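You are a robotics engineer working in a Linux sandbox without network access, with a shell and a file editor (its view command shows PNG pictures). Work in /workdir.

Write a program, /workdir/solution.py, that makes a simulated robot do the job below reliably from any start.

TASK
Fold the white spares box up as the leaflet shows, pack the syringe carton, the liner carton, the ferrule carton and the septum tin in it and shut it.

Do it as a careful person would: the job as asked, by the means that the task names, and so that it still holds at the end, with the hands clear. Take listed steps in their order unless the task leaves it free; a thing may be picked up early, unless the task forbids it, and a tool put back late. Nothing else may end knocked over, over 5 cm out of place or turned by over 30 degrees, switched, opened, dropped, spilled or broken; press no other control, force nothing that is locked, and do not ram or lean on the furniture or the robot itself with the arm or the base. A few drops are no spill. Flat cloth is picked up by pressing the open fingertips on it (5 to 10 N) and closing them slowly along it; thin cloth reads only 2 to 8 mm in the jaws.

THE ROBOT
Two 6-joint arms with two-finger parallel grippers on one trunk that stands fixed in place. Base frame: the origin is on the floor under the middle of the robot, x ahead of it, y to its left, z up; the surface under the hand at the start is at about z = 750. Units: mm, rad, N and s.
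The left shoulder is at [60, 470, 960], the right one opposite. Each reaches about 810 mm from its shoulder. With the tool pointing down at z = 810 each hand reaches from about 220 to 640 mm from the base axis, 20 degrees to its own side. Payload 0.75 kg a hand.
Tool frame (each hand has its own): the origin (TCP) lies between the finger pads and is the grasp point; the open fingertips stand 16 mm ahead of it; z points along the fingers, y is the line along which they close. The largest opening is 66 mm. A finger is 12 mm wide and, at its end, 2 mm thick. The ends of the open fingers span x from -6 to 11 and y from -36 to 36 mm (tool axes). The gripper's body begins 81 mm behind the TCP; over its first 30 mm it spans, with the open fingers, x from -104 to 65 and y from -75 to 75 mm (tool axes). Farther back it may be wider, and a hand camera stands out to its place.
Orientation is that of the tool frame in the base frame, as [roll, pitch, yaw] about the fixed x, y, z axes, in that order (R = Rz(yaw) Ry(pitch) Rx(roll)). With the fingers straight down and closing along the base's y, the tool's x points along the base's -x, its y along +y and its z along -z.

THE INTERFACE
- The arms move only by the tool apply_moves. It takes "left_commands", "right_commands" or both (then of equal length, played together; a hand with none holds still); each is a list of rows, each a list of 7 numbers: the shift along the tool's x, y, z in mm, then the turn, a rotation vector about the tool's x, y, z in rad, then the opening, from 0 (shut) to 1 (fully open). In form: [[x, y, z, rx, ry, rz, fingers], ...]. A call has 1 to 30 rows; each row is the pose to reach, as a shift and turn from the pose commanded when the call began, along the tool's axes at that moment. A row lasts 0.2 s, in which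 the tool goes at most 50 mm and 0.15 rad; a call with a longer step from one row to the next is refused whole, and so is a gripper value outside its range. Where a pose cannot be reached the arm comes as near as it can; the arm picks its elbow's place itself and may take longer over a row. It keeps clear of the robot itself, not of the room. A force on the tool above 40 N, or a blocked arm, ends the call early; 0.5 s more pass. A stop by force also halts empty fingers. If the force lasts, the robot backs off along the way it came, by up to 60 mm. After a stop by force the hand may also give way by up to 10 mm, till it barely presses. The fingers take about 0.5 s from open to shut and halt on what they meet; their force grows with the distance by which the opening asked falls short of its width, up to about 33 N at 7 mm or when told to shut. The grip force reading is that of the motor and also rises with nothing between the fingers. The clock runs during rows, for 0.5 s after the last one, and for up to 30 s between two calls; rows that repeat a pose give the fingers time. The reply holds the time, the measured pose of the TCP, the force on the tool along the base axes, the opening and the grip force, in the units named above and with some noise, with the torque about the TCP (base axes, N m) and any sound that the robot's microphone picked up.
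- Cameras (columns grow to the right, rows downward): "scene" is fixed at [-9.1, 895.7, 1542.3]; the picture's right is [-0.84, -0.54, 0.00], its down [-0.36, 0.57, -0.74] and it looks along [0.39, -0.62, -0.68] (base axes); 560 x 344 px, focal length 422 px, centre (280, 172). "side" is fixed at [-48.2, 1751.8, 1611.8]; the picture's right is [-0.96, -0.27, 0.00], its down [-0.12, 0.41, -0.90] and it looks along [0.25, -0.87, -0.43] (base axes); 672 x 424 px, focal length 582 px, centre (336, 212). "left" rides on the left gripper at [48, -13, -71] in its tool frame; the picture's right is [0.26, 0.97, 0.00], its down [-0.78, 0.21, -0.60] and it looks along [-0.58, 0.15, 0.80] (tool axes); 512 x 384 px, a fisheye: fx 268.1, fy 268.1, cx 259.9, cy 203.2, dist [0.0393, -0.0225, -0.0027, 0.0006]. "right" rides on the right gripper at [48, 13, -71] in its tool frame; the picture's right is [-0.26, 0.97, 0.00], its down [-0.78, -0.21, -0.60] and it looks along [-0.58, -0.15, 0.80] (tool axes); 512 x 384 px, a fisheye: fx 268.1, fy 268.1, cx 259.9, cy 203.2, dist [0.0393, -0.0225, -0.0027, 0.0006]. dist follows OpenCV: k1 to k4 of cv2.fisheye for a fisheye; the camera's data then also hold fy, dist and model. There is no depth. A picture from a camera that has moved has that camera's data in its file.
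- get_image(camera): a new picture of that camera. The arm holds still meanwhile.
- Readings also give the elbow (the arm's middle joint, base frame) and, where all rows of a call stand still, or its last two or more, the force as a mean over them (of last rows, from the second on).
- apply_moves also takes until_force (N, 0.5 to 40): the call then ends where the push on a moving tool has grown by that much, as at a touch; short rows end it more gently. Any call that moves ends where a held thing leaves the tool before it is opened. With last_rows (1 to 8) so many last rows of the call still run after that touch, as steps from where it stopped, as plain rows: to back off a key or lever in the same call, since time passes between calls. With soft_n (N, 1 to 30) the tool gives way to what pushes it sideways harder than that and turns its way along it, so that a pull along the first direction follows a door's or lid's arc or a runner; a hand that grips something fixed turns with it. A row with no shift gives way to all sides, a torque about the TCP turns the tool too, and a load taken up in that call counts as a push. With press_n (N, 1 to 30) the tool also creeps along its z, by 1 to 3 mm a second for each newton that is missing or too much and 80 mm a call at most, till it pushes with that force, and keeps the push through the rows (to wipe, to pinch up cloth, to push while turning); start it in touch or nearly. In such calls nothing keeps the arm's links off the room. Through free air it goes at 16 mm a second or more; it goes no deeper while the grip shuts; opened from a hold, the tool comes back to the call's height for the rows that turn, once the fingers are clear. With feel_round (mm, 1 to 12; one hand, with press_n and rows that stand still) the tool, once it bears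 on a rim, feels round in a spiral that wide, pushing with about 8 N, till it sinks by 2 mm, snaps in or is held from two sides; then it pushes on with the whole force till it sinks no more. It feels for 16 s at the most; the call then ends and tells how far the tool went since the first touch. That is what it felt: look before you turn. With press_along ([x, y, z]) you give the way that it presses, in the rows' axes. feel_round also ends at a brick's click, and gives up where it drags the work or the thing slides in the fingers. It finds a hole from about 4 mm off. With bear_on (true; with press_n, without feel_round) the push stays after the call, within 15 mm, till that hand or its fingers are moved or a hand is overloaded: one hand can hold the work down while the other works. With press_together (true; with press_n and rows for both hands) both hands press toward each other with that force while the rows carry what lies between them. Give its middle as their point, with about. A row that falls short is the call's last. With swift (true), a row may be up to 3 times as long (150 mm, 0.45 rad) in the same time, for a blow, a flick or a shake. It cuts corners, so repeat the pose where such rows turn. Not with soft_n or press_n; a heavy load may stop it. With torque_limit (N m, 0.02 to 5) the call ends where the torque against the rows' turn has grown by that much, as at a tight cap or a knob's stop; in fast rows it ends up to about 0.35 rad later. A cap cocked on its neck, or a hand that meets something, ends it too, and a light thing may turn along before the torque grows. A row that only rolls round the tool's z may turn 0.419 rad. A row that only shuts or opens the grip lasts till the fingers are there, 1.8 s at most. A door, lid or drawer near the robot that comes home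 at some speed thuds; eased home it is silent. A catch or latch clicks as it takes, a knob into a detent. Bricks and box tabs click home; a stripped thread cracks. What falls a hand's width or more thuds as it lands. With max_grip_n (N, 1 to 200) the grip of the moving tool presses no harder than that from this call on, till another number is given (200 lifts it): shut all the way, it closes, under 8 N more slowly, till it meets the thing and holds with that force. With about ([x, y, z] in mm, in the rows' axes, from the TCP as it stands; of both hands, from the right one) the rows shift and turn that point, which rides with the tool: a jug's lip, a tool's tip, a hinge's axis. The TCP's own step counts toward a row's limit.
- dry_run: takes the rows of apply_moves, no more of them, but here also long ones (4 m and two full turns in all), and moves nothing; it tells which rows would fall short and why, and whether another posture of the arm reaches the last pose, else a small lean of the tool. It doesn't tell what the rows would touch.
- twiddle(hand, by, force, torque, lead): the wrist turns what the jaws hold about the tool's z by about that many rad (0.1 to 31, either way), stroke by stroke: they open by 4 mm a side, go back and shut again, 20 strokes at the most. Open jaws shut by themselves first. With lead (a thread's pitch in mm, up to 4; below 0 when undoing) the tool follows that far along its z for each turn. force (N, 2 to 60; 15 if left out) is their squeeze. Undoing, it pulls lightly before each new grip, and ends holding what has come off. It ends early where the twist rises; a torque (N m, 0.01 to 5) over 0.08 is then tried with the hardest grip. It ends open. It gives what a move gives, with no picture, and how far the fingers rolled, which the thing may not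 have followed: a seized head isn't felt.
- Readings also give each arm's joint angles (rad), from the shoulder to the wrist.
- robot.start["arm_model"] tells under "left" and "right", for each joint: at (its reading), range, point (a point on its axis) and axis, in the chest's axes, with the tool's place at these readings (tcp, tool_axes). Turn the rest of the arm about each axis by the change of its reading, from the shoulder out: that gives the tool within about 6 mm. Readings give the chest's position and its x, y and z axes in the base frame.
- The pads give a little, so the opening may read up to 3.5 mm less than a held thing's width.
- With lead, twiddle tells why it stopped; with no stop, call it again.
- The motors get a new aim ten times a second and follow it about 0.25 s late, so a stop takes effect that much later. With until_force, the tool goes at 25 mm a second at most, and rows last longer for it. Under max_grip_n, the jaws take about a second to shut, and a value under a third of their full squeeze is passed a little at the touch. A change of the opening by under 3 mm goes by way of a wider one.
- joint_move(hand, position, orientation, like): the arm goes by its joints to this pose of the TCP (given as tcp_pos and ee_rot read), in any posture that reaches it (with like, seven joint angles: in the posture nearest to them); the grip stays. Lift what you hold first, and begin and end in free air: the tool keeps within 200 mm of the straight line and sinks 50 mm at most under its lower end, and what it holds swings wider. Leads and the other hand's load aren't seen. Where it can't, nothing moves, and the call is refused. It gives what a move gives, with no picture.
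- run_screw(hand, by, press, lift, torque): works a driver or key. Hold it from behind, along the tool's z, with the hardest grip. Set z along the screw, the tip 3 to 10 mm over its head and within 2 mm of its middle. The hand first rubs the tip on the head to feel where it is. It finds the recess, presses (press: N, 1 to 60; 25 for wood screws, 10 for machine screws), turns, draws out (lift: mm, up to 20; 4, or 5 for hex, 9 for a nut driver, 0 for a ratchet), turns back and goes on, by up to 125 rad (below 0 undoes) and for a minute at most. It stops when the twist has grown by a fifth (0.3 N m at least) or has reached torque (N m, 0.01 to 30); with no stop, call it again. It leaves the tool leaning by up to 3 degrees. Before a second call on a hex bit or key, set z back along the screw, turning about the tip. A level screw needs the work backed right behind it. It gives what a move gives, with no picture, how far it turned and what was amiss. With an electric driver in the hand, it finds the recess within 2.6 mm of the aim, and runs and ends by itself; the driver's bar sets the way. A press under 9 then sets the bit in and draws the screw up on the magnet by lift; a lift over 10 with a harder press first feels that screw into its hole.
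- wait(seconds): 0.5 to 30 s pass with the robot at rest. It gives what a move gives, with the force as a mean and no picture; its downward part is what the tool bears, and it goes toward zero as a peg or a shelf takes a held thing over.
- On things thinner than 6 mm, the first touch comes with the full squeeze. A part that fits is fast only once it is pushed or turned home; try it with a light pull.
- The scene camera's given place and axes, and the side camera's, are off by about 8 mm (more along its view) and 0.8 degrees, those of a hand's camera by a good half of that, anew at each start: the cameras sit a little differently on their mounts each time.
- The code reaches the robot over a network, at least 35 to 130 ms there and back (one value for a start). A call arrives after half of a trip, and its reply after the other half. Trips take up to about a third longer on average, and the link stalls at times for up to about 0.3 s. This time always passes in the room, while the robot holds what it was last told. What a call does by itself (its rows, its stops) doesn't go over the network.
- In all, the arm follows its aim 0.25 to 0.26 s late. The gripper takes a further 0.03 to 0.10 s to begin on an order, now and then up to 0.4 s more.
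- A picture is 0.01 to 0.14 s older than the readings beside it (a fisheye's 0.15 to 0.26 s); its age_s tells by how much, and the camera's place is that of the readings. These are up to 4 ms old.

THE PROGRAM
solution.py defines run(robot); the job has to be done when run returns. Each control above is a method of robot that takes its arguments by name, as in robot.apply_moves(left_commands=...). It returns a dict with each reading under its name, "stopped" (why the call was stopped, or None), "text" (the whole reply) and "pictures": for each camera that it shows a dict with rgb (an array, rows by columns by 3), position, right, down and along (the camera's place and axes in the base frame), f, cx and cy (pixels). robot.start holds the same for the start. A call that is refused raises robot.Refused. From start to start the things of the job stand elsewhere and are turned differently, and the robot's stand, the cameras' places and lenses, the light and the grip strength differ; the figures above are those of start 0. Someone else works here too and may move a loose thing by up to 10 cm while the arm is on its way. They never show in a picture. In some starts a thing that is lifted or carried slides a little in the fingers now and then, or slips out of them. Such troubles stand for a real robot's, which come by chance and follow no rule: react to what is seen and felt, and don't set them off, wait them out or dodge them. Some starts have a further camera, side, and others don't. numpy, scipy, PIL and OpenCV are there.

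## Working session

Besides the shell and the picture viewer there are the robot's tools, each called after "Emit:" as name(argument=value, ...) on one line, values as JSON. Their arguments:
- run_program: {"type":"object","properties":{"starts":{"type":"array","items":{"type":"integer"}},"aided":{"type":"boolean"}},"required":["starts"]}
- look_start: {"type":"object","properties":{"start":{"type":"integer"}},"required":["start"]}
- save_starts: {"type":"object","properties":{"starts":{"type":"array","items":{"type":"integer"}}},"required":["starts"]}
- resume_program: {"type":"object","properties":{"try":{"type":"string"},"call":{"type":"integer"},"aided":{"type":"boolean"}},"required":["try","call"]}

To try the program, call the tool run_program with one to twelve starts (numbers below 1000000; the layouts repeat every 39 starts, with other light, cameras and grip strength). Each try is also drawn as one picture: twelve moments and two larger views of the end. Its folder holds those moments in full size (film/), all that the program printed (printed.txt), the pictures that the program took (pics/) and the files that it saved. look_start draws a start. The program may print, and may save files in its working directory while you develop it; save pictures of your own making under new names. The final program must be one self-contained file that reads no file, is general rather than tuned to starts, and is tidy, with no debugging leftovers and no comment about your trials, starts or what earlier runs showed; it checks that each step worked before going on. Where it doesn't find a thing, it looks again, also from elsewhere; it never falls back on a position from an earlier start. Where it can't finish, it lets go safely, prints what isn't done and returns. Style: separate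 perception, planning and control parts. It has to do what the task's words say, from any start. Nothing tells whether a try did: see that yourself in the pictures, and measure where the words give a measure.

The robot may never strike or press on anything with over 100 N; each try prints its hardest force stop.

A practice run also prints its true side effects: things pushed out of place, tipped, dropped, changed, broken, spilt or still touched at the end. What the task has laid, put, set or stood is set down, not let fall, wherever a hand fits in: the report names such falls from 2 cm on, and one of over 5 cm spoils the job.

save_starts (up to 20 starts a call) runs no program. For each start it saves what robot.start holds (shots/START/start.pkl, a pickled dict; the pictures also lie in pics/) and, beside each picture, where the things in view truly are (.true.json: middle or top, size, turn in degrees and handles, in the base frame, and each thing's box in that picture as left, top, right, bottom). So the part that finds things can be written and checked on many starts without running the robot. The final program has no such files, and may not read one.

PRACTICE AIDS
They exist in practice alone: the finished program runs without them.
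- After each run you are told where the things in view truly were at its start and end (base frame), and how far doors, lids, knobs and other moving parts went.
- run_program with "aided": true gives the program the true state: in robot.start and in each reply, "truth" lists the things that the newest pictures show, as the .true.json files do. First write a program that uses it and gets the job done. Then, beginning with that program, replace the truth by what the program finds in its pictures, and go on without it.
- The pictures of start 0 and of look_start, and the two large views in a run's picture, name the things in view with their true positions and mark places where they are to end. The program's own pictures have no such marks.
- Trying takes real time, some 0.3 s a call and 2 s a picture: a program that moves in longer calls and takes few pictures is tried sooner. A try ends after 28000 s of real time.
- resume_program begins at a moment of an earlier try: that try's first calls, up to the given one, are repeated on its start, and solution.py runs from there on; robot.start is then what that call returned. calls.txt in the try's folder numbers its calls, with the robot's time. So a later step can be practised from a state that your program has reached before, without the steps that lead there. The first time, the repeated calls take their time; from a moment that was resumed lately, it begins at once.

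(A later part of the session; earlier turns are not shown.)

```bash
cd /workdir; cat new/e_bench.py new/i_fold.py; cat lim.py tr
```

```text
# =====================================================================================
# Perception of the bench: its near edge, the tray and the things to pack
# =====================================================================================

TRAY_SIZE, TRAY_FLOOR = (260.0, 190.0), 4.0


class Patch:
    """An upright block on the bench: middle, turn of its long side, and length, width and height."""

    def __init__(self, middle, yaw, size, base=0.0):
        self.middle, self.yaw, self.size, self.base = vec(*middle[:2]), yaw, vec(*size), base

    @property
    def pose(self):
        return flat_pose(*self.middle, TABLE_Z + self.base, self.yaw)

    def corners(self):
        return apply(self.pose, [(a * self.size[0] / 2, b * self.size[1] / 2, 0) for a in (-1, 1) for b in (-1, 1)])

    def beyond(self, points):
        """How far points lie beyond each of the four sides."""
        local = apply(inv(self.pose), points)[:, :2]
        return np.c_[local, -local] - np.tile(self.size[:2], 2) / 2

    def gap(self, other):
        """The distance between two outlines; below zero where they overlap."""
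        return max(self.beyond(other.corners()).min(0).max(), other.beyond(self.corners()).min(0).max())

    def holds(self, other, margin=0.0):
        return self.beyond(other.corners()).max() <= -margin

    def distance(self, points):
        """About how far points keep from the block; below zero inside it."""
        return np.maximum(self.beyond(points).max(1), points[:, 2] - TABLE_Z - self.base - self.size[2])

    def outline(self, is_round):
        """Points round the foot and round the top."""
        if is_round:
            angles = np.arange(0, 360, 15.0)
            foot = apply(self.pose, np.c_[cos(angles), sin(angles), 0 * angles] * self.size[0] / 2)
        else:
            foot = self.corners()
        return np.vstack([foot, foot + self.size[2] * Z])

    def at(self, middle, yaw, base):
        return Patch(middle, yaw, self.size, base)


class Shot:
    """A hand camera's picture with the camera's true pose."""

    def __init__(self, view, camera):
        self.view, self.camera = view, camera

    def from_above(self, image, xs, ys, height=0.0):
        """The picture as it lies on a level, one row for each x; zero where that is out of sight."""
        grid = np.dstack([*np.meshgrid(xs, ys, indexing="ij"), np.full((len(xs), len(ys)), TABLE_Z + height)])
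        return self.view.sample(image.astype(np.float32), self.view.project(grid, self.camera))

    def brightness(self):
        """Brightness as a share of the bench's."""
        grey = self.view.rgb.astype(np.float32).mean(2)
        return grey / np.percentile(grey, 85)


def find_bench_edge(shot, y):
    """The x of the bench's near edge: the last straight step from dark to bright. None if there is none."""
    xs = np.arange(110, 400, 2.0)
    level = shot.from_above(shot.brightness(), xs, y + np.arange(-220, 220, 4.0))
    step = np.where((level[8:] > 0.5) & (level[:-8] > 0), np.log((level[8:] + 0.02) / (level[:-8] + 0.02)), np.nan)
    seen = np.isfinite(step).sum(1) > 25
    rise = np.array([np.nanpercentile(row, 40) if ok else 0.0 for row, ok in zip(step, seen)])
    strong = np.flatnonzero(rise > 0.12)
    if not len(strong):
        return None
    last = strong[strong > strong[-1] - 10]
    return float(np.average(xs[last + 4], weights=rise[last]))


def find_tray(shots):
    """The dark tray, as the best fit of its outline to pictures from several places; None if none fits."""
    cell = 4.0
    xs, ys = np.arange(100, 780, cell), np.arange(-480, 400, cell)
    level = np.max([shot.from_above(shot.brightness(), xs, ys, 8.0) for shot in shots], 0)
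    dark = (np.where(level < 0.45, 1.0, -1.0) * (level > 0)).astype(np.float32)
    u, v = np.meshgrid(*[np.arange(-46, 47) * cell] * 2, indexing="ij")
    best = (-np.inf,)
    for yaw in np.arange(0, 180, 2.0):
        out = np.maximum(np.abs(u * cos(yaw) + v * sin(yaw)) - TRAY_SIZE[0] / 2, np.abs(v * cos(yaw) - u * sin(yaw)) - TRAY_SIZE[1] / 2)
        rim = (-np.sign(out) * (np.abs(out) < 16)).astype(np.float32)
        score = cv2.filter2D(dark, -1, rim / np.abs(rim).sum(), borderType=cv2.BORDER_CONSTANT)
        i, j = np.unravel_index(score.argmax(), score.shape)
        best = max(best, (float(score[i, j]), xs[i], ys[j], yaw))
    return Patch(best[1:3], best[3], (*TRAY_SIZE, 12.0)) if best[0] > 0.45 else None


def fit_thing(shot, thing, px, size, base):
    """The block of a size whose silhouette fits some pixels best, and by how many mm it misses them."""
    eye, top = shot.camera[:3, 3], TABLE_Z + base + size[2]
    angles = np.arange(0, 360, 7.5)
    ways = np.array([cos(angles), sin(angles)])
    seen = shot.view.on_level(px, top, shot.camera)[:, :2]
    extent = (seen @ ways).max(0)

    def misses(p):
        points = Patch(p[:2], p[2], size, base).outline(thing.is_round) - eye
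        return ((eye + points * (top - eye[2]) / points[:, 2:])[:, :2] @ ways).max(0) - extent

    middle, _, turn = cv2.minAreaRect(seen.astype(np.float32))
    fit = min((least_squares(misses, (*middle, turn + quarter), loss="soft_l1", f_scale=2.0, max_nfev=30)
               for quarter in (0, 90)), key=lambda fit: fit.cost)
    return Patch(fit.x[:2], fit.x[2], size, base), float(np.sqrt(np.mean(fit.fun**2)))


def find_thing(shot, thing, bench):
    """Where a thing lies and how badly (mm) it fits what is seen of it; None if the picture does not show it."""
    parts = []
    for px in blobs(colour_masks(shot.view)[thing]):
        points = shot.view.on_level(px, TABLE_Z + thing.size[2], shot.camera)
        if bench.has_room_at(points.mean(0)) and np.ptp(points, axis=0).max() < 1.5 * thing.size[0] + 20:
            parts.append((px, points))
    fits = []
    for px, points in parts[:3]:
        whole = np.vstack([p for p, others in parts if np.linalg.norm(others - points.mean(0), axis=1).max() < 0.8 * thing.size[0]] + [px])
        length, width, height = thing.size
        base = bench.level_at(points.mean(0))
        fits.append(fit_thing(shot, thing, whole, thing.size, base))
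        if not thing.is_round:
            on_side, misfit = fit_thing(shot, thing, whole, (length, height, width), base)
            fits.append((on_side, 1.5 * misfit + 1.0))
    return min((fit for fit in fits if fit[1] < 0.25 * thing.size[0]), key=lambda fit: fit[1], default=None)


# =====================================================================================
# Control: folding
# =====================================================================================

class Folder(Worker):
    """Raises flat flaps from the bench and bends them far enough for them to stay."""

    RAISED = 19.5       # from this angle on a fingertip fits under a flap's edge
    FORK_TILT = -14     # leaning away from the crease keeps the fingers from wedging on a low flap

    def crease(self, name, tilts, leans=(0,)):
        """Gives a function for the crease at the box's place, with the turn of the hand that suits these tilts."""
        ways = [((flip, lean), abs(lean) * 1.5) for lean in leans for flip in (1, -1)]

        def path(way):
            crease = Crease(self.floor, name, way[0], lean=way[1])
            return [crease.step(xz(25 - 0.9 * t, 5 + 0.3 * t), t, 50 - 0.8 * t) for t in tilts]

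        flip, lean = ways[self.bench.choose(self.left, ways, path)][0]
        return lambda: Crease(self.floor, name, flip, lean=lean)

    def look_at_flap(self, name, most):
        crease = self.crease(name, range(-5, 31, 5))
        self.look(self.left, lambda: crease().step(xz(PANELS[name].length - 20, 95), 0, FULL_OPENING),
                  7.0, **{name: np.arange(0, most + 1, 10)})
        return self.angle(name)

    def pinch(self, name):
        """Sets one fingertip on the panel beside the crease and the other on the bench beside the flap's edge,
        squeezes the flap between them and rolls the hand, so that the edge is lifted."""
        arm, robot, crease = self.left, self.robot, self.crease(name, range(-5, 31, 5))()
        n, roll = crease.length * cos(self.angle(name)), 30 if name == "side_r" else 36
        opening, tilt, beside = min(FULL_OPENING, n + 18.5), -4.6, xz(n + 3.5, -CARD / 2)
        robot.travel(arm, [crease.step(beside + z * Z, tilt, opening, OUTER) for z in (30, 7)], speed=100)
        push = robot.press(arm, lambda push: crease.step(beside, tilt, opening, OUTER, push), 22, 14)
        moments = []
        for _ in range(12):
            tilt += 0.45
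            robot.move(arm, [crease.step(beside, tilt, opening, OUTER, push)])
            moments.append(crease.frame[:3, 1] @ arm.torque)
            inner, outer = crease.fingertips(arm.pose, arm.width)
            if len(moments) > 1 and (moments[-1] > min(np.median(moments[:-1]) + 0.45, 0.5) or inner[2] - outer[2] < 2.1):
                break
        squeeze = max(3.1, outer[0] - n + 6.5)
        shut = opening - squeeze
        robot.move(arm, [Step(crease.tool(beside - 0.6 * squeeze * X, tilt, opening - 0.6 * squeeze, OUTER), shut, push)], rest=1)
        pivot, inset = crease.fingertips(arm.aim.T, arm.width + 1)[0], arm.width + 1 - n

        def rolled(by, lift=0):
            span = inset * cos(by) + np.sqrt(n * n - (inset * sin(by))**2)
            return crease.tool(pivot + xz(-by / 12, lift), tilt + by, span, INNER)

        robot.move(arm, [Step(rolled(by), shut, push) for by in (1, 2.5, 4.5, 7, 10, 14, *np.arange(roll, 16, -5)[::-1])], turn=28)
        if arm.squeeze > 1.5:
            robot.wait(3)
        robot.move(arm, [Step(rolled(roll, 3), shut), Step(rolled(roll, 14), FULL_OPENING),
                         crease.step(xz(n / 2, 60), 0.6 * roll, FULL_OPENING)], speed=100)
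        self.tracker.expect(name, 18, 8)

    def fork(self, crease):
        """Slips a finger under the raised edge and shuts on the flap while standing it up, till it lies
        along the fingers. Gives the hold's radius."""
        arm, robot, angle, tilt = self.left, self.robot, self.angle(crease.name), self.FORK_TILT
        down, outward = xz(sin(tilt), -cos(tilt)), xz(cos(tilt), sin(tilt))

        def tip(a):
            return crease.on_flap(a, crease.length, CARD / 2) + drop * down

        def span(a):
            return (drop * cos(a - tilt) + CARD) / sin(a - tilt)

        def holding(a, squeeze):
            return Step(crease.tool(tip(a), tilt, span(a), OUTER), max(span(a) - squeeze, 0.0))

        drop = min((crease.on_flap(angle, crease.length, CARD / 2)[2] - 2.5) / cos(tilt), 22)
        opening = span(angle) + 22
        beside = crease.step(tip(angle) + 7 * outward + 1.8 * Z, tilt, opening, OUTER)
        robot.go(arm, beside.drawn_back(60))
        robot.travel(arm, [beside.drawn_back(mm) for mm in (20, 5)], speed=100)
        robot.move(arm, [beside, holding(angle, -4), holding(angle, 1)], speed=25, rest=1)
        robot.move(arm, [holding(a, 3 + 4 * t) for t, a in zip(np.linspace(0, 1, 12), np.linspace(angle, 90 + tilt, 12))],
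                   speed=30, rest=2, late=True)
        if not 0.7 < arm.width < 6:
            raise Trouble(f"no hold on {crease.name}")
        return crease.length - drop

    def fold_side(self, name, place):
        arm, robot, top = self.left, self.robot, 146
        self.bring_to(place, 30)
        if self.angle(name) < self.RAISED:
            return self.pinch(name)
        crease = self.crease(name, range(self.FORK_TILT, 57, 7), (0, -10, 10, -18, 18))()
        radius = self.fork(crease)

        def holding(a, push=0.0):
            return crease.step(crease.on_flap(a, radius), a - 90, push=push)

        robot.move(arm, [holding(a, 4) for a in np.linspace(90, top, 7)], turn=25, rest=1)
        robot.wait(5)
        robot.move(arm, [holding(a) for a in np.linspace(top, spring_back(top), 7)[1:]], turn=25)
        self.tracker.expect(name, spring_back(top), 5)
        self.release(arm, back=50)

    def stand_side(self, name, place):
        self.bring_to(place, 15)
        self.until(lambda: self.look_at_flap(name, 90) > 75, lambda: self.fold_side(name, place), 12, "fold a side up")

    def roll(self, name, top, hold, rest, **folds):
        """Takes an ear or a wing by its edge and turns it about its crease, far beyond where it is to rest."""
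        grip = self.take(name, lambda grip: [grip.step()] + grip.path({name: top}), **folds)
        self.robot.move(self.left, grip.path({name: top}, push=3 if name.startswith("ear") else 0), rest=1)
        self.robot.wait(hold)
        self.robot.move(self.left, [grip.step({name: a}) for a in np.linspace(top, rest, 7)[1:]])
        self.tracker.expect(name, rest, 6)
        self.release(self.left)

    def look_at_ear(self, name):
        middle = PANELS[name].hinge * (0.2, 0.7, 0) + 110 * Z
        self.look(self.left, lambda: self.in_box(middle, -Z, Y), 6.0, **{name: np.arange(0, 101, 10)})
        return self.angle(name)

    def turn_ear_in(self, name, least):
        def turn():
            self.bring_to(self.bench.place_for_ears(), 28)
            self.roll(name, 166, 3, 88)

        self.until(lambda: self.look_at_ear(name) > least, turn, 4, "turn an ear in", act_first=True)

    def fold_sides_and_ears(self):
        self.stand_side("side_r", self.bench.place_for_right_side(self.floor))
        self.stand_side("side_l", self.bench.place_for_left_side())
        for name, least in (("ear_lb", 60), ("ear_rb", 60), ("ear_rf", 78), ("ear_lf", 78)):
            self.turn_ear_in(name, least)


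class FrontWall(Worker):
    """Both hands: the right one sweeps the front wall up and over, the left one pins the box and shuts the wall."""

    FOLDS = ("front", "top", "inner")

    def right_crease(self):
        return Crease(self.floor, "front", -1, along=-55)

    def left_crease(self):
        return Crease(self.floor, "front", -1, along=48, lean=-22)

    def lower_finger(self, point, opening=56, push=0.0):
        return Crease(self.floor, "front", -1, along=-15).step(point, SLANT, opening, OUTER, push)

    def edge(self):
        """Where the wall's free edge is, in the plane across its crease."""
        return front_point(*(self.angle(name) for name in self.FOLDS), PANELS["inner"].length)

    def see(self):
        """The right hand looks at the wall from the front."""
        curls = ((0, 0), (3, 9)) + (((22, 12), (40, 25), (50, 50), (20, 70), (68, 68)) if self.bent else ())
        states = [(front, *curl) for front in range(0, 76, 15) for curl in curls] + [(90, 83, 97)] * self.bent
        if not self.left.aim.push:
            self.look(self.left, lambda: self.over_box(110, 170))
        self.look(self.right, lambda: self.lower_finger(xz(160, 85), FULL_OPENING), 1.5,
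                  guesses=[dict(zip(self.FOLDS, state)) for state in states])

    def reachable(self, steps):
        return list(itertools.takewhile(lambda step: self.bench.ease(self.right, [step]) > 0.02, steps))

    def pin_floor(self):
        """The left hand pins the box, within the right arm's reach."""
        def pin(height, push=0.0):
            return self.in_box((-25, 12, CARD + height), (0, -0.42, -1), Y, 20, push=push)

        place = self.bench.place_for_front(self.angle("front"))
        if not self.is_at(place, 25):
            self.unpin_floor()
            self.park(self.right)
            self.bring_to(place)
            self.see()
        if not self.left.aim.push:
            self.robot.go(self.left, pin(90))
            self.robot.travel(self.left, [pin(7)], speed=100)
            self.robot.press(self.left, lambda push: pin(0, push), 16, 14)

    def unpin_floor(self):
        if self.left.aim.push:
            self.robot.move(self.left, [self.left.aim.raised(90)])

    def nudge_edge(self, depth):
        """The right hand's lower finger slides along the bench to the flat wall's edge, and so far beyond."""
        edge, low = self.edge()[0], 2.4 * sin(-SLANT) - CARD / 2
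        self.robot.travel(self.right, [self.lower_finger(xz(edge + 10, 20)), self.lower_finger(xz(edge + 8, 8))], speed=80)
        for x in (edge + 8, edge - depth):
            self.robot.move(self.right, [self.lower_finger(xz(x, low), push=4)], speed=25, rest=1)

    def curl_edge(self):
        """Friction takes the edge up with the fingertip; after that it stays off the bench."""
        hinge = xz(PANELS["front"].length, 0)
        radius = self.edge()[0] - hinge[0] - 6
        self.nudge_edge(5)
        self.robot.move(self.right, [self.lower_finger(hinge + Crease.on_flap(a, radius)) for a in (12, 24, 36, 45)], speed=25, rest=6)
        self.robot.move(self.right, [self.lower_finger(xz(self.edge()[0] + 15, 25))], speed=60)
        self.tracker.expect("inner", 8, 5)

    def crease_and_leave(self, steps, angle):
        """Holds the wall where some steps have brought it, so that it stays raised."""
        self.robot.wait(3)
        self.robot.move(self.right, steps[::-1][:len(steps) // 2 + 1], speed=90)
        self.robot.move(self.right, [self.right.aim.drawn_back(50).raised(-10)])
        self.tracker.expect("front", spring_back(angle), 8)

    def lift(self):
        """The lower finger slips under the edge and lifts the wall."""
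        angles = range(14, 70, 6)
        self.look(self.right, lambda: self.lower_finger(xz(self.edge()[0] + 35, 35), FULL_OPENING), 1.0)
        if self.edge()[2] < 5:
            self.curl_edge()
        self.nudge_edge(7)
        steps = self.reachable(self.lower_finger(Crease.on_flap(a, max(102 - 0.4 * a, 84), 2)) for a in angles)
        if not steps:
            raise Trouble("the right arm has no room at the front wall")
        self.robot.move(self.right, steps, speed=50)
        self.crease_and_leave(steps, angles[len(steps) - 1])

    def sweep_path(self):
        """The right hand's steps, each with the wall's angle, from under the raised wall till the inner wall
        leans over the floor."""
        crease, start = self.right_crease(), self.angle("front") - 14
        if self.angle("top") + self.angle("inner") > 35:
            return [(a, crease.step(crease.on_flap(a, 42, 2.5), SLANT, 62, OUTER)) for a in np.linspace(max(start, 25), 90, 7)]
        keys = [(a, 103, 0) for a in range(8, 51, 7)] + [(60, 99, 0), (70, 95, 10), (80, 91, 22), (90, 88, 34)]
        path = [(a, crease.step(crease.on_flap(a, r, 3), SLANT, w, INNER)) for a, r, w in keys if a > start]
        return path + [(90, crease.step(xz(x, z), SLANT, w, INNER)) for x, z, w in ((-14, 90, 50), (-32, 87, 64))]

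    def sweep(self):
        """Sweeps the wall up as far as the right arm reaches; tells whether that is all the way."""
        self.look(self.right, lambda: Step(self.sweep_path()[0][1].T, FULL_OPENING).drawn_back(50).raised(15), 1.0)
        angles, steps = zip(*self.sweep_path())
        reached = self.reachable(steps)
        if len(reached) < 3:
            raise Trouble("the right arm has no room at the front wall")
        self.robot.travel(self.right, [steps[0].drawn_back(25)], speed=80)
        if len(reached) < len(steps):
            reached = reached[:angles.index(90) + 1]
        self.robot.move(self.right, reached, speed=70)
        if len(reached) < len(steps):
            self.crease_and_leave(reached, angles[len(reached) - 1])
        return len(reached) == len(steps)

    def crease_top(self):
        """Bends the inner wall down till it meets the ears, which the wall has pushed in, and lets them spring back."""
        crease = self.right_crease()
        self.robot.move(self.right, [crease.step(xz(-41, z), SLANT, 66, INNER, push) for z, push in ((75, 4), (60, 14))], speed=30, rest=8)
        self.robot.move(self.right, [crease.step(xz(-36, 80), SLANT, 66, INNER), crease.step(xz(-31, 95), SLANT, 62, INNER)], speed=40, rest=2)

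    def bend_over(self):
        """The right hand's lower finger backs the wall while the upper one lays the inner wall down over the ears.
        It ends holding the wall's top."""
        arm, robot, crease = self.right, self.robot, self.right_crease()
        robot.move(arm, [crease.step(xz(-35, 74), SLANT, 62, INNER, 2), crease.step(xz(-36, 58), SLANT, 62, INNER, 10)], speed=30, rest=1)
        for x, z, opening in ((-30, 49, 52), (-21, 48, 38)):
            robot.insist(arm, crease.step(xz(x, z), SLANT, opening, INNER, 12), 12, late=True)
        robot.move(arm, [crease.step(crease.on_flap(90, 41, 2.5), SLANT, 19, OUTER, 14)], speed=20, rest=2, late=True)
        for name, angle in zip(self.FOLDS, (90, 45, 75)):
            self.tracker.expect(name, angle, 6)

    def shut_wall(self):
        """The left hand goes down astride the double wall and shuts it."""
        arm, robot, crease = self.left, self.robot, self.left_crease()

        def astride(x, z, opening, push=0.0):
            return crease.step(xz(x, z), 0, opening, INNER, push)

        robot.move(arm, [arm.aim.raised(75)])
        robot.go(arm, astride(-36, 85, 50))
        robot.picture(arm)
        robot.travel(arm, [astride(-36, 64, 50)], speed=70)
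        robot.move(arm, [astride(-35, 46, 50), astride(-31, 32, 48, 4)], speed=40)
        robot.move(arm, [astride(-26, 18, 40, 9)], speed=30, rest=1)
        robot.move(arm, [astride(-24, 16, 28, 8), astride(-17, 12, 19, 5)], speed=15, rest=1)
        robot.move(arm, [crease.step(xz(-3.4, 12.5), 0, 7, push=2)], speed=15, rest=3)

    def press_home(self):
        """The right hand presses the wall's top down while the left one works its sides, till both tabs click."""
        left, right, robot = self.left, self.right, self.robot
        wall, top = self.left_crease(), self.right_crease()

        def beside(opening):
            robot.move(left, [wall.step(xz(-3.4, 11.5), 0, opening, push=8)], rest=4)

        robot.move(right, [Step(right.aim.T, 34)], rest=1)
        robot.move(right, [top.step(xz(25, 90), SLANT, 30)], speed=60)
        beside(12.5)
        robot.travel(right, [top.step(xz(0, 80), SLANT, 1), top.step(xz(-12, 68), SLANT, 1)], speed=60)
        for x, z, push in ((-13, 55, 10), (-14, 54, 20), (-20, 52, 22), (-26, 50, 28), (-26, 50, 36), (-27, 50, 44)):
            if robot.clicks < 2 and right.force[2] < 26:
                robot.move(right, [top.step(xz(x, z), SLANT, 1, push=push)], speed=20, rest=2)
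        for opening in (6, 10.5) * 4:
            if robot.clicks < 2:
                beside(opening)

    def roll_over(self):
        self.pin_floor()
        if self.angle("front") < 13:
            return self.lift()
        if not self.sweep():
            return
        self.bent = True
        self.crease_top()
        self.bend_over()
        self.robot.clicks = 0
        self.shut_wall()
        if self.robot.clicks < 2:
            self.press_home()
        self.robot.move(self.right, [Step(self.right.aim.T, max(self.right.aim.opening, 1) + 14)], rest=1)
        self.robot.move(self.right, [self.right_crease().step(xz(40, 100), SLANT, 20)], speed=80)
        self.release(self.left, 40, 80)
        self.expect_wall(self.robot.clicks > 1)

    def expect_wall(self, locked):
        names = self.FOLDS + ("side_l", "side_r", "ear_lf", "ear_rf")
        for name, angle in zip(names, (90, 82, 97, 89, 89, 90, 90) if locked else (53, 30, 70, 85, 85, 90, 90)):
            self.tracker.expect(name, angle, 2 if locked else 5)

    def locked(self):
        """Whether the rolled wall stays shut with the hands off it."""
        self.see()
        return self.angle("front") > 82 and self.angle("top") + self.angle("inner") > 150

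    def fold(self):
        self.bent = False
        self.bring_to(self.bench.place_for_front(0))
        self.until(self.locked, self.roll_over, 8, "lock the front wall")
_until = Worker.until
def _limited(self, done, action, tries, aim, act_first=False): return _until(self, done, action, min(tries, LIMIT.get(aim, 99)), aim, act_first)
Worker.until = _limited
#!/bin/bash
# tr RUN START FROM TO
awk -v a=$3 -v b=$4 '($1+0>=a && $1+0<=b) {p=1} ($1+0>b) {p=0} p' /workdir/runs/$1_start$2/more.txt | sed -E "${KEEPR:-s/R\([^)]*w6[56][^)]*\) //}; s/<[a-z_]*//" | cut -c1-${W:-140}
```

```bash
cd /workdir; ./mk "RESUME={3:'/workdir/runs/086_start3/state_wings.pkl'}" "LAST='shut'" "LIMIT={'shut the lid':2}" lim.py
```

```text
ok
```

Emit:
resume_program(try="086_start3", call=401, aided=true)

```text
start 3: the program ran to its end; ended at 1138 s after 188 calls; force stops 0; side effects: none; picture: runs/087_start3/film.png
truly, at the start (base frame, mm): white spares box middle [389.0, 211.0, 751.0], turned -4.0 degrees; syringe carton middle [431.0, -115.0, 764.0], turned -83.0 degrees; white spares box inside top [389.0, 213.0, 753.0], turned -4.0 degrees; liner carton middle [350.0, -112.0, 763.0], turned -88.0 degrees; ferrule carton middle [264.0, -87.0, 763.0], turned -81.0 degrees; septum tin middle [271.0, -173.0, 764.0], turned -85.0 degrees; white spares box front wall middle [381.0, 103.0, 751.0], turned to -0.0 degrees (shut 90.0, open 0.0); white spares box left front ear middle [264.0, 112.0, 751.0], turned to -0.0 degrees (shut 90.0, open 0.0); white spares box wall top middle [379.0, 74.0, 751.0], turned to -0.0 degrees (shut 90.0, open 0.0); white spares box left side middle [271.0, 219.0, 751.0], turned to 0.0 degrees (shut 90.0, open 0.0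); white spares box inner wall middle [377.0, 44.0, 751.0], turned to -0.0 degrees (shut 90.0, open 0.0); grey picking tray middle [343.0, -122.0, 756.0], turned -85.0 degrees; white spares box right front ear middle [499.0, 96.0, 751.0], turned to -0.0 degrees (shut 90.0, open 0.0); white spares box right side middle [507.0, 204.0, 751.0], turned to 0.0 degrees (shut 90.0, open 0.0); white spares box back wall middle [396.0, 319.0, 751.0], turned to -0.0 degrees (shut 90.0, open 0.0); white spares box left back ear middle [278.0, 327.0, 751.0], turned to 0.0 degrees (shut 90.0, open 0.0)
truly, at the end (base frame, mm): white spares box middle [380.0, 233.0, 751.0], turned -8.0 degrees; syringe carton middle [431.0, -115.0, 764.0], turned -83.0 degrees; white spares box inside top [380.0, 235.0, 753.0], turned -8.0 degrees; liner carton middle [350.0, -112.0, 763.0], turned -88.0 degrees; ferrule carton middle [363.0, 284.0, 762.0], turned -8.0 degrees; septum tin middle [271.0, -173.0, 764.0], turned -85.0 degrees; white spares box wall top middle [369.0, 155.0, 805.0], turned to 80.2 degrees (shut 90.0, open 0.0); white spares box inner wall middle [370.0, 159.0, 780.0], turned to 98.9 degrees (shut 90.0, open 0.0); white spares box front wall middle [369.0, 152.0, 778.0], turned to 89.6 degrees (shut 90.0, open 0.0); white spares box right side middle [471.0, 221.0, 778.0], turned to 88.9 degrees (shut 90.0, open 0.0); white spares box right front ear middle [431.0, 147.0, 779.0], turned to 89.6 degrees (shut 90.0, open 0.0); white spares box right back ear middle [452.0, 300.0, 779.0], turned to 94.2 degrees (shut 90.0, open 0.0); white spares box left side middle [289.0, 245.0, 778.0], turned to 90.3 degrees (shut 90.0, open 0.0); white spares box left front ear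 middle [308.0, 164.0, 778.0], turned to 89.6 degrees (shut 90.0, open 0.0); white spares box left back ear middle [328.0, 317.0, 778.0], turned to 93.0 degrees (shut 90.0, open 0.0); white spares box back wall middle [393.0, 336.0, 766.0], turned to 34.2 degrees (shut 90.0, open 0.0)
truly, parts that move: white spares box front wall turns from 90 (shut) to 0 (open) degrees: -0 at the start, -0 to 90.4 on the way, 89.6 at the end; white spares box left front ear turns from 90 (shut) to 0 (open) degrees: -0 at the start, -0 to 90 on the way, 89.6 at the end; white spares box wall top turns from 90 (shut) to 0 (open) degrees: -0 at the start, -0 to 80.6 on the way, 80.2 at the end; white spares box left side turns from 90 (shut) to 0 (open) degrees: 0 at the start, 0 to 91.5 on the way, 90.3 at the end; white spares box inner wall turns from 90 (shut) to 0 (open) degrees: -0 at the start, -0 to 98.9 on the way, 98.9 at the end; white spares box right front ear turns from 90 (shut) to 0 (open) degrees: -0 at the start, -0 to 90.7 on the way, 89.6 at the end; white spares box right side turns from 90 (shut) to 0 (open) degrees: 0 at the start, 0 to 89.2 on the way, 88.9 at the end; white spares box back wall turns from 90 (shut) to 0 (open) degrees: -0 at the start, -0.7 to 35.2 on the way, 34.2 at the end
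```

```bash
cd /workdir; W=170 KEEPR='s/xxx//' ./tr 087 3 401 600 | cut -c1-170 | head -220
```

```text
402 792s go L(1,93.5,261.0 w66.0 g0 F-5) R(25,-468.2,201.7 w65.8 g0 F-0) | 388,230,0,y-8 sl=89 sr=89 f=90 t=80 i=99 b=35 l=14 fl=54 wl=89 wr=86 lf=90 lb=94 rf=90 rb=94 
403 795s go L(2,93.3,262.2 w66.0 g0 F-4) R(67,-348.9,191.9 w65.8 g0 F-5) | 388,230,0,y-8 
405 798s go L(3,92.2,263.6 w66.0 g0 F-4) R(68,-490.2,190.1 w65.8 g0 F0) | 388,230,0,y-8 
407 801s go R(138,-422.3,189.6 w65.8 g0 F-4) | 388,230,0,y-8 
409 806s go L(3,91.9,265.2 w66.0 g0 F-3) R(-19,-260.9,191.8 w65.8 g0 F-5) | 388,230,0,y-8 
411 812s go L(3,91.8,266.3 w66.0 g0 F-2) R(35,-618.4,186.1 w65.8 g0 F2) | 388,230,0,y-8 
413 815s go L(3,91.8,266.5 w66.0 g0 F1) R(25,-468.5,200.5 w65.8 g0 F-2) | 388,230,0,y-8 
414 819s go L(36,-142.5,186.6 w66.0 g0 F-6) R(26,-467.8,201.2 w65.8 g0 F-1) | 388,230,0,y-8 
416 822s go L(37,-13.5,240.5 w66.0 g0 F4) R(26,-467.3,201.4 w65.8 g0 F-0) | 388,230,0,y-8 
418 825s go L(109,-90.5,188.5 w66.0 g0 F-7) | 388,230,0,y-8 
420 830s go L(-65,55.2,239.0 w66.0 g0 F3) R(26,-466.5,201.3 w65.8 g0 F1) | 388,230,0,y-8 
422 833s go L(36,191.4,242.9 w66.0 g0 F-3) R(27,-466.4,201.0 w65.8 g0 F0) | 388,230,0,y-8 
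424 838s go L(75,-71.2,169.6 w66.0 g0 F-1) | 388,230,0,y-8 
425 842s go L(-68,-323.2,83.2 w66.0 g0 F0) | 388,230,0,y-8 
427 844s go L(-73,-334.9,75.3 w66.0 g0 F1) | 388,230,0,y-8 
429 846s pick L(-72,-336.2,37.9 w50.3 g0 F4) | 388,230,0,y-8 
430 847s pick L(-72,-336.0,9.8 w50.3 g0 F3) | 388,230,0,y-8 
431 849s pick L(-72,-335.7,9.2 w34.2 g27 F4) R(27,-466.1,200.5 w65.8 g0 F1) | 388,230,0,y-8 
432 850s pick L(-74,-335.7,38.8 w34.2 g27 F-7) | 388,230,0,y-8 
433 855s go L(-22,47.1,74.1 w34.2 g26 F-4) | 388,230,0,y-8 
434 SEE look l ok 13 0.90 0.3s at 385,233,y-8 d(-3,3,y-0) i94/99!!
435 858s set_down L(-20,47.0,37.7 w34.2 g26 F6) R(28,-463.3,200.2 w65.8 g0 F-0) | 388,230,0,y-8 
436 859s set_down L(-20,48.0,10.5 w34.2 g27 F6) | 381,232,0,y-8 sl=90 
437 861s set_down L(-21,47.8,10.3 w41.3 g0 F-0) | 381,232,0,y-8 
438 863s set_down L(-22,48.4,82.2 w41.3 g0 F-7) | 380,232,0,y-8 b=34 lb=93 
439 866s go L(0,-1.3,152.0 w66.1 g0 F-0) | 380,232,0,y-8 
440 SEE look l ok 24 0.83 0.2s at 378,235,y-8 d(-2,3,y0) i94/99!!
442 869s go L(8,94.0,260.1 w66.1 g0 F1) R(27,-464.8,199.8 w65.8 g0 F1) | 380,232,0,y-8 
443 872s go R(67,-348.5,189.8 w65.8 g0 F-4) | 380,232,0,y-8 
445 876s go L(8,94.6,260.4 w66.1 g0 F2) R(65,-490.8,193.0 w65.8 g0 F2) | 380,232,0,y-8 
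447 878s go L(7,94.8,260.5 w66.1 g0 F2) R(138,-420.4,188.8 w65.8 g0 F-5) | 380,232,0,y-8 
449 883s go R(-15,-260.0,191.1 w65.8 g0 F-4) | 380,232,0,y-8 
451 888s go R(33,-616.9,187.0 w65.8 g0 F-0) | 380,232,0,y-8 
453 892s go R(24,-468.0,200.1 w65.8 g0 F-3) | 380,232,0,y-8 
454 896s go L(40,-142.3,188.5 w66.1 g0 F-5) R(25,-467.1,200.9 w65.8 g0 F-1) | 380,232,0,y-8 
456 899s go L(43,-10.3,241.1 w66.1 g0 F4) | 380,232,0,y-8 
458 902s go L(114,-90.6,189.6 w66.1 g0 F-8) R(25,-466.4,201.4 w65.8 g0 F-0) | 380,232,0,y-8 
460 906s go L(-56,57.2,238.9 w66.1 g0 F3) | 380,232,0,y-8 
462 910s go L(45,192.0,241.4 w66.1 g0 F-5) | 380,232,0,y-8 
464 915s go L(-14,45.3,75.3 w66.1 g0 F6) | 380,232,0,y-8 
466 916s pick L(-14,47.6,33.3 w66.1 g0 F5) | 380,232,0,y-8 
467 918s pick L(-14,47.4,5.8 w66.1 g0 F5) | 380,232,0,y-8 
468 919s pick L(-14,48.0,4.9 w48.2 g27 F4) | 380,232,0,y-8 
469 920s pick L(-13,48.2,38.8 w48.2 g27 F-9) | 380,232,0,y-8 l=13 
470 922s go L(-23,50.6,75.1 w48.2 g27 F-6) R(26,-465.7,200.6 w65.8 g0 F1) | 380,232,0,y-8 
471 SEE look l ok 20 0.82 0.3s at 379,234,y-7 d(-1,2,y1) i95/99!!
472 924s set_down L(-22,48.1,32.2 w48.2 g27 F6) R(22,-465.2,200.5 w65.8 g0 F1) | 380,232,0,y-8 
473 926s set_down L(-22,48.4,7.0 w48.2 g26 F4) | 380,232,0,y-8 
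474 928s set_down L(-22,48.2,6.9 w55.2 g0 F-0) | 380,232,0,y-8 
475 930s set_down L(-21,47.6,82.5 w55.2 g0 F-8) | 380,232,0,y-8 
476 933s go L(1,-1.5,149.6 w65.9 g0 F-0) | 380,232,0,y-8 
477 SEE look l ok 26 0.89 0.2s at 378,236,y-7 d(-2,4,y1)
479 937s go L(9,93.3,260.1 w65.9 g0 F2) R(25,-465.4,199.8 w65.8 g0 F4) | 380,232,0,y-8 
480 940s go L(8,94.2,260.1 w65.9 g0 F4) R(67,-349.4,190.3 w65.8 g0 F-5) | 380,232,0,y-8 
482 943s go R(65,-489.5,192.0 w65.8 g0 F2) | 380,232,0,y-8 
484 946s go L(8,94.6,260.1 w65.9 g0 F1) R(137,-422.3,187.8 w65.8 g0 F-4) | 380,232,0,y-8 
486 950s go L(8,94.5,260.6 w65.9 g0 F1) R(-16,-259.2,191.6 w65.8 g0 F-4) | 380,232,0,y-8 
488 956s go L(7,94.7,261.1 w65.9 g0 F0) R(31,-617.3,187.4 w65.8 g0 F2) | 380,232,0,y-8 
490 960s go R(24,-468.9,199.8 w65.8 g0 F-2) | 380,232,0,y-8 
491 964s go L(40,-141.3,188.4 w65.9 g0 F-5) R(25,-468.0,200.5 w65.8 g0 F-1) | 380,232,0,y-8 
493 967s go L(43,-11.2,240.4 w65.9 g0 F4) R(25,-467.5,200.7 w65.8 g0 F-1) | 380,232,0,y-8 
495 970s go L(115,-91.5,188.4 w65.9 g0 F-6) | 380,232,0,y-8 
497 974s go L(-55,57.3,238.6 w65.9 g0 F4) R(26,-466.8,200.5 w65.8 g0 F0) | 380,232,0,y-8 
499 978s go L(46,190.8,243.0 w65.9 g0 F-4) R(26,-466.6,200.4 w65.8 g0 F1) | 380,232,0,y-8 
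501 983s go L(-21,46.2,76.5 w65.9 g0 F5) R(25,-466.5,200.3 w65.8 g0 F1) | 380,232,0,y-8 
503 984s pick L(-21,48.4,33.3 w65.9 g0 F4) | 380,232,0,y-8 
504 986s pick L(-21,48.0,5.4 w65.9 g0 F5) R(26,-466.4,200.2 w65.8 g0 F1) | 380,232,0,y-8 
505 987s pick L(-21,47.1,4.6 w48.1 g27 F4) | 380,232,0,y-8 
506 988s pick L(-21,47.2,39.0 w48.5 g0 F-8) | 380,233,0,y-8 
507 990s go L(-22,48.7,76.0 w48.0 g28 F-9) | 380,233,0,y-8 
508 SEE look l ok 20 0.83 0.3s at 378,235,y-7 d(-2,2,y1)
509 992s set_down L(-22,48.4,31.9 w48.0 g27 F5) R(24,-465.5,200.0 w65.8 g0 F1) | 380,233,0,y-8 
510 994s set_down L(-22,48.8,6.6 w48.0 g27 F5) | 380,233,0,y-8 
511 996s set_down L(-23,48.7,6.6 w55.2 g0 F1) | 380,233,0,y-8 
512 998s set_down L(-22,48.0,81.9 w55.2 g0 F-8) R(25,-465.3,199.5 w65.8 g0 F1) | 380,233,0,y-8 
513 1001s go L(0,-0.9,148.8 w65.7 g0 F-2) | 380,233,0,y-8 
514 SEE look l ok 27 0.91 0.2s at 378,236,y-7 d(-2,3,y1)
516 1005s go L(9,93.8,259.5 w65.7 g0 F3) R(27,-466.4,199.1 w65.8 g0 F0) | 380,233,0,y-8 
517 1008s go L(9,94.2,259.5 w65.7 g0 F3) R(67,-349.3,189.1 w65.8 g0 F-4) | 380,233,0,y-8 
519 1011s go L(9,94.5,259.5 w65.7 g0 F0) R(64,-490.0,191.3 w65.8 g0 F2) | 380,233,0,y-8 
521 1014s go L(9,94.7,259.6 w65.7 g0 F0) R(138,-422.0,187.8 w65.8 g0 F-4) | 380,233,0,y-8 
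523 1018s go L(8,95.0,260.0 w65.7 g0 F-1) R(-15,-260.1,190.6 w65.8 g0 F-5) | 380,233,0,y-8 
525 1024s go L(8,95.3,260.7 w65.7 g0 F-0) R(32,-616.8,187.8 w65.8 g0 F2) | 380,233,0,y-8 
527 1028s go R(25,-468.8,199.9 w65.8 g0 F-2) | 380,233,0,y-8 
528 1032s go L(41,-141.0,186.9 w65.7 g0 F-6) R(25,-468.0,200.6 w65.8 g0 F-0) | 380,233,0,y-8 
530 1035s go L(43,-10.6,241.0 w65.7 g0 F4) R(26,-467.5,200.8 w65.8 g0 F0) | 380,233,0,y-8 
532 1038s go L(115,-91.5,188.6 w65.7 g0 F-6) R(26,-467.1,200.9 w65.8 g0 F0) | 380,233,0,y-8 
534 1043s go L(-56,57.2,239.1 w65.7 g0 F4) | 380,233,0,y-8 
536 1046s go L(46,191.4,243.2 w65.7 g0 F-5) | 380,233,0,y-8 
538 1051s go L(-21,45.4,75.4 w65.7 g0 F5) R(26,-466.6,200.4 w65.8 g0 F-0) | 380,233,0,y-8 
540 1053s pick L(-20,44.8,34.0 w65.7 g0 F5) | 380,233,0,y-8 
541 1054s pick L(-22,46.1,4.2 w65.7 g0 F5) | 380,233,0,y-8 
542 1056s pick L(-22,46.8,3.7 w47.9 g27 F4) | 380,233,0,y-8 
543 1056s pick L(-20,45.7,38.5 w47.9 g27 F-7) | 380,233,0,y-8 
544 1058s go L(-21,48.3,75.8 w47.9 g27 F-9) | 380,233,0,y-8 
545 SEE look l ok 22 0.84 0.3s at 378,235,y-7 d(-2,2,y1)
546 1061s set_down L(-22,49.1,30.7 w47.9 g27 F4) R(24,-465.4,200.1 w65.8 g0 F1) | 380,233,0,y-8 
547 1062s set_down L(-22,49.9,7.0 w47.9 g28 F5) | 380,233,0,y-8 
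548 1064s set_down L(-22,49.8,6.9 w54.9 g0 F-0) | 380,233,0,y-8 
549 1066s set_down L(-21,48.1,82.7 w54.9 g0 F-8) | 380,233,0,y-8 
550 1070s go L(-0,-0.9,149.8 w66.1 g0 F-2) | 380,233,0,y-8 
551 SEE look l ok 27 0.89 0.3s at 378,236,y-7 d(-2,3,y1)
553 1074s go L(8,94.6,259.2 w66.1 g0 F2) R(26,-466.4,199.8 w65.8 g0 F1) | 380,233,0,y-8 
554 1076s go R(66,-348.9,189.9 w65.8 g0 F-4) | 380,233,0,y-8 
556 1080s go R(66,-489.7,191.3 w65.8 g0 F1) | 380,233,0,y-8 
558 1082s go L(8,95.2,259.6 w66.1 g0 F-0) R(138,-422.4,188.4 w65.8 g0 F-4) | 380,233,0,y-8 
560 1087s go R(-15,-260.6,191.6 w65.8 g0 F-6) | 380,233,0,y-8 
562 1093s go L(7,95.7,260.5 w66.1 g0 F-0) R(32,-616.2,188.1 w65.8 g0 F1) | 380,233,0,y-8 
564 1096s go L(7,95.8,260.8 w66.1 g0 F-1) R(25,-468.7,200.1 w65.8 g0 F-2) | 380,233,0,y-8 
565 1100s go L(41,-142.0,187.4 w66.1 g0 F-6) R(26,-467.7,200.8 w65.8 g0 F-0) | 380,233,0,y-8 
567 1104s go L(44,-11.0,239.9 w66.1 g0 F4) R(26,-467.2,201.0 w65.8 g0 F0) | 380,233,0,y-8 
569 1107s go L(115,-91.0,189.3 w66.1 g0 F-7) R(27,-466.8,200.9 w65.8 g0 F0) | 380,233,0,y-8 
571 1111s go L(-56,57.2,239.3 w66.1 g0 F4) R(27,-466.4,200.9 w65.8 g0 F-0) | 380,233,0,y-8 
573 1115s go L(46,192.7,242.3 w66.1 g0 F-6) | 380,233,0,y-8 
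575 1119s go L(-21,47.2,74.9 w66.1 g0 F5) | 380,233,0,y-8 
577 1121s pick L(-22,48.7,33.1 w66.1 g0 F5) | 380,233,0,y-8 
578 1122s pick L(-22,48.5,5.4 w66.1 g0 F4) | 380,233,0,y-8 
579 1123s pick L(-22,48.7,4.6 w48.2 g27 F4) | 380,233,0,y-8 
580 1124s pick L(-21,48.6,38.3 w48.2 g27 F-8) | 380,233,0,y-8 
581 1126s go L(-21,48.7,75.4 w48.2 g27 F-9) | 380,233,0,y-8 
582 SEE look l ok 21 0.81 0.2s at 378,235,y-7 d(-2,2,y1)
583 1128s set_down L(-23,48.2,31.5 w48.2 g27 F5) R(26,-465.2,200.5 w65.8 g0 F1) | 380,233,0,y-8 
584 1130s set_down L(-23,48.6,6.6 w48.2 g27 F4) | 380,233,0,y-8 
585 1132s set_down L(-23,48.5,6.5 w55.2 g0 F0) | 380,233,0,y-8 
586 1134s set_down L(-22,47.9,81.7 w55.2 g0 F-8) | 380,233,0,y-8 
587 1138s go L(1,-0.8,149.3 w65.8 g0 F-2) | 380,233,0,y-8 
588 SEE look l ok 27 0.88 0.2s at 378,236,y-7 d(-2,3,y1)
TROUBLE could not pack the ferrule carton
```

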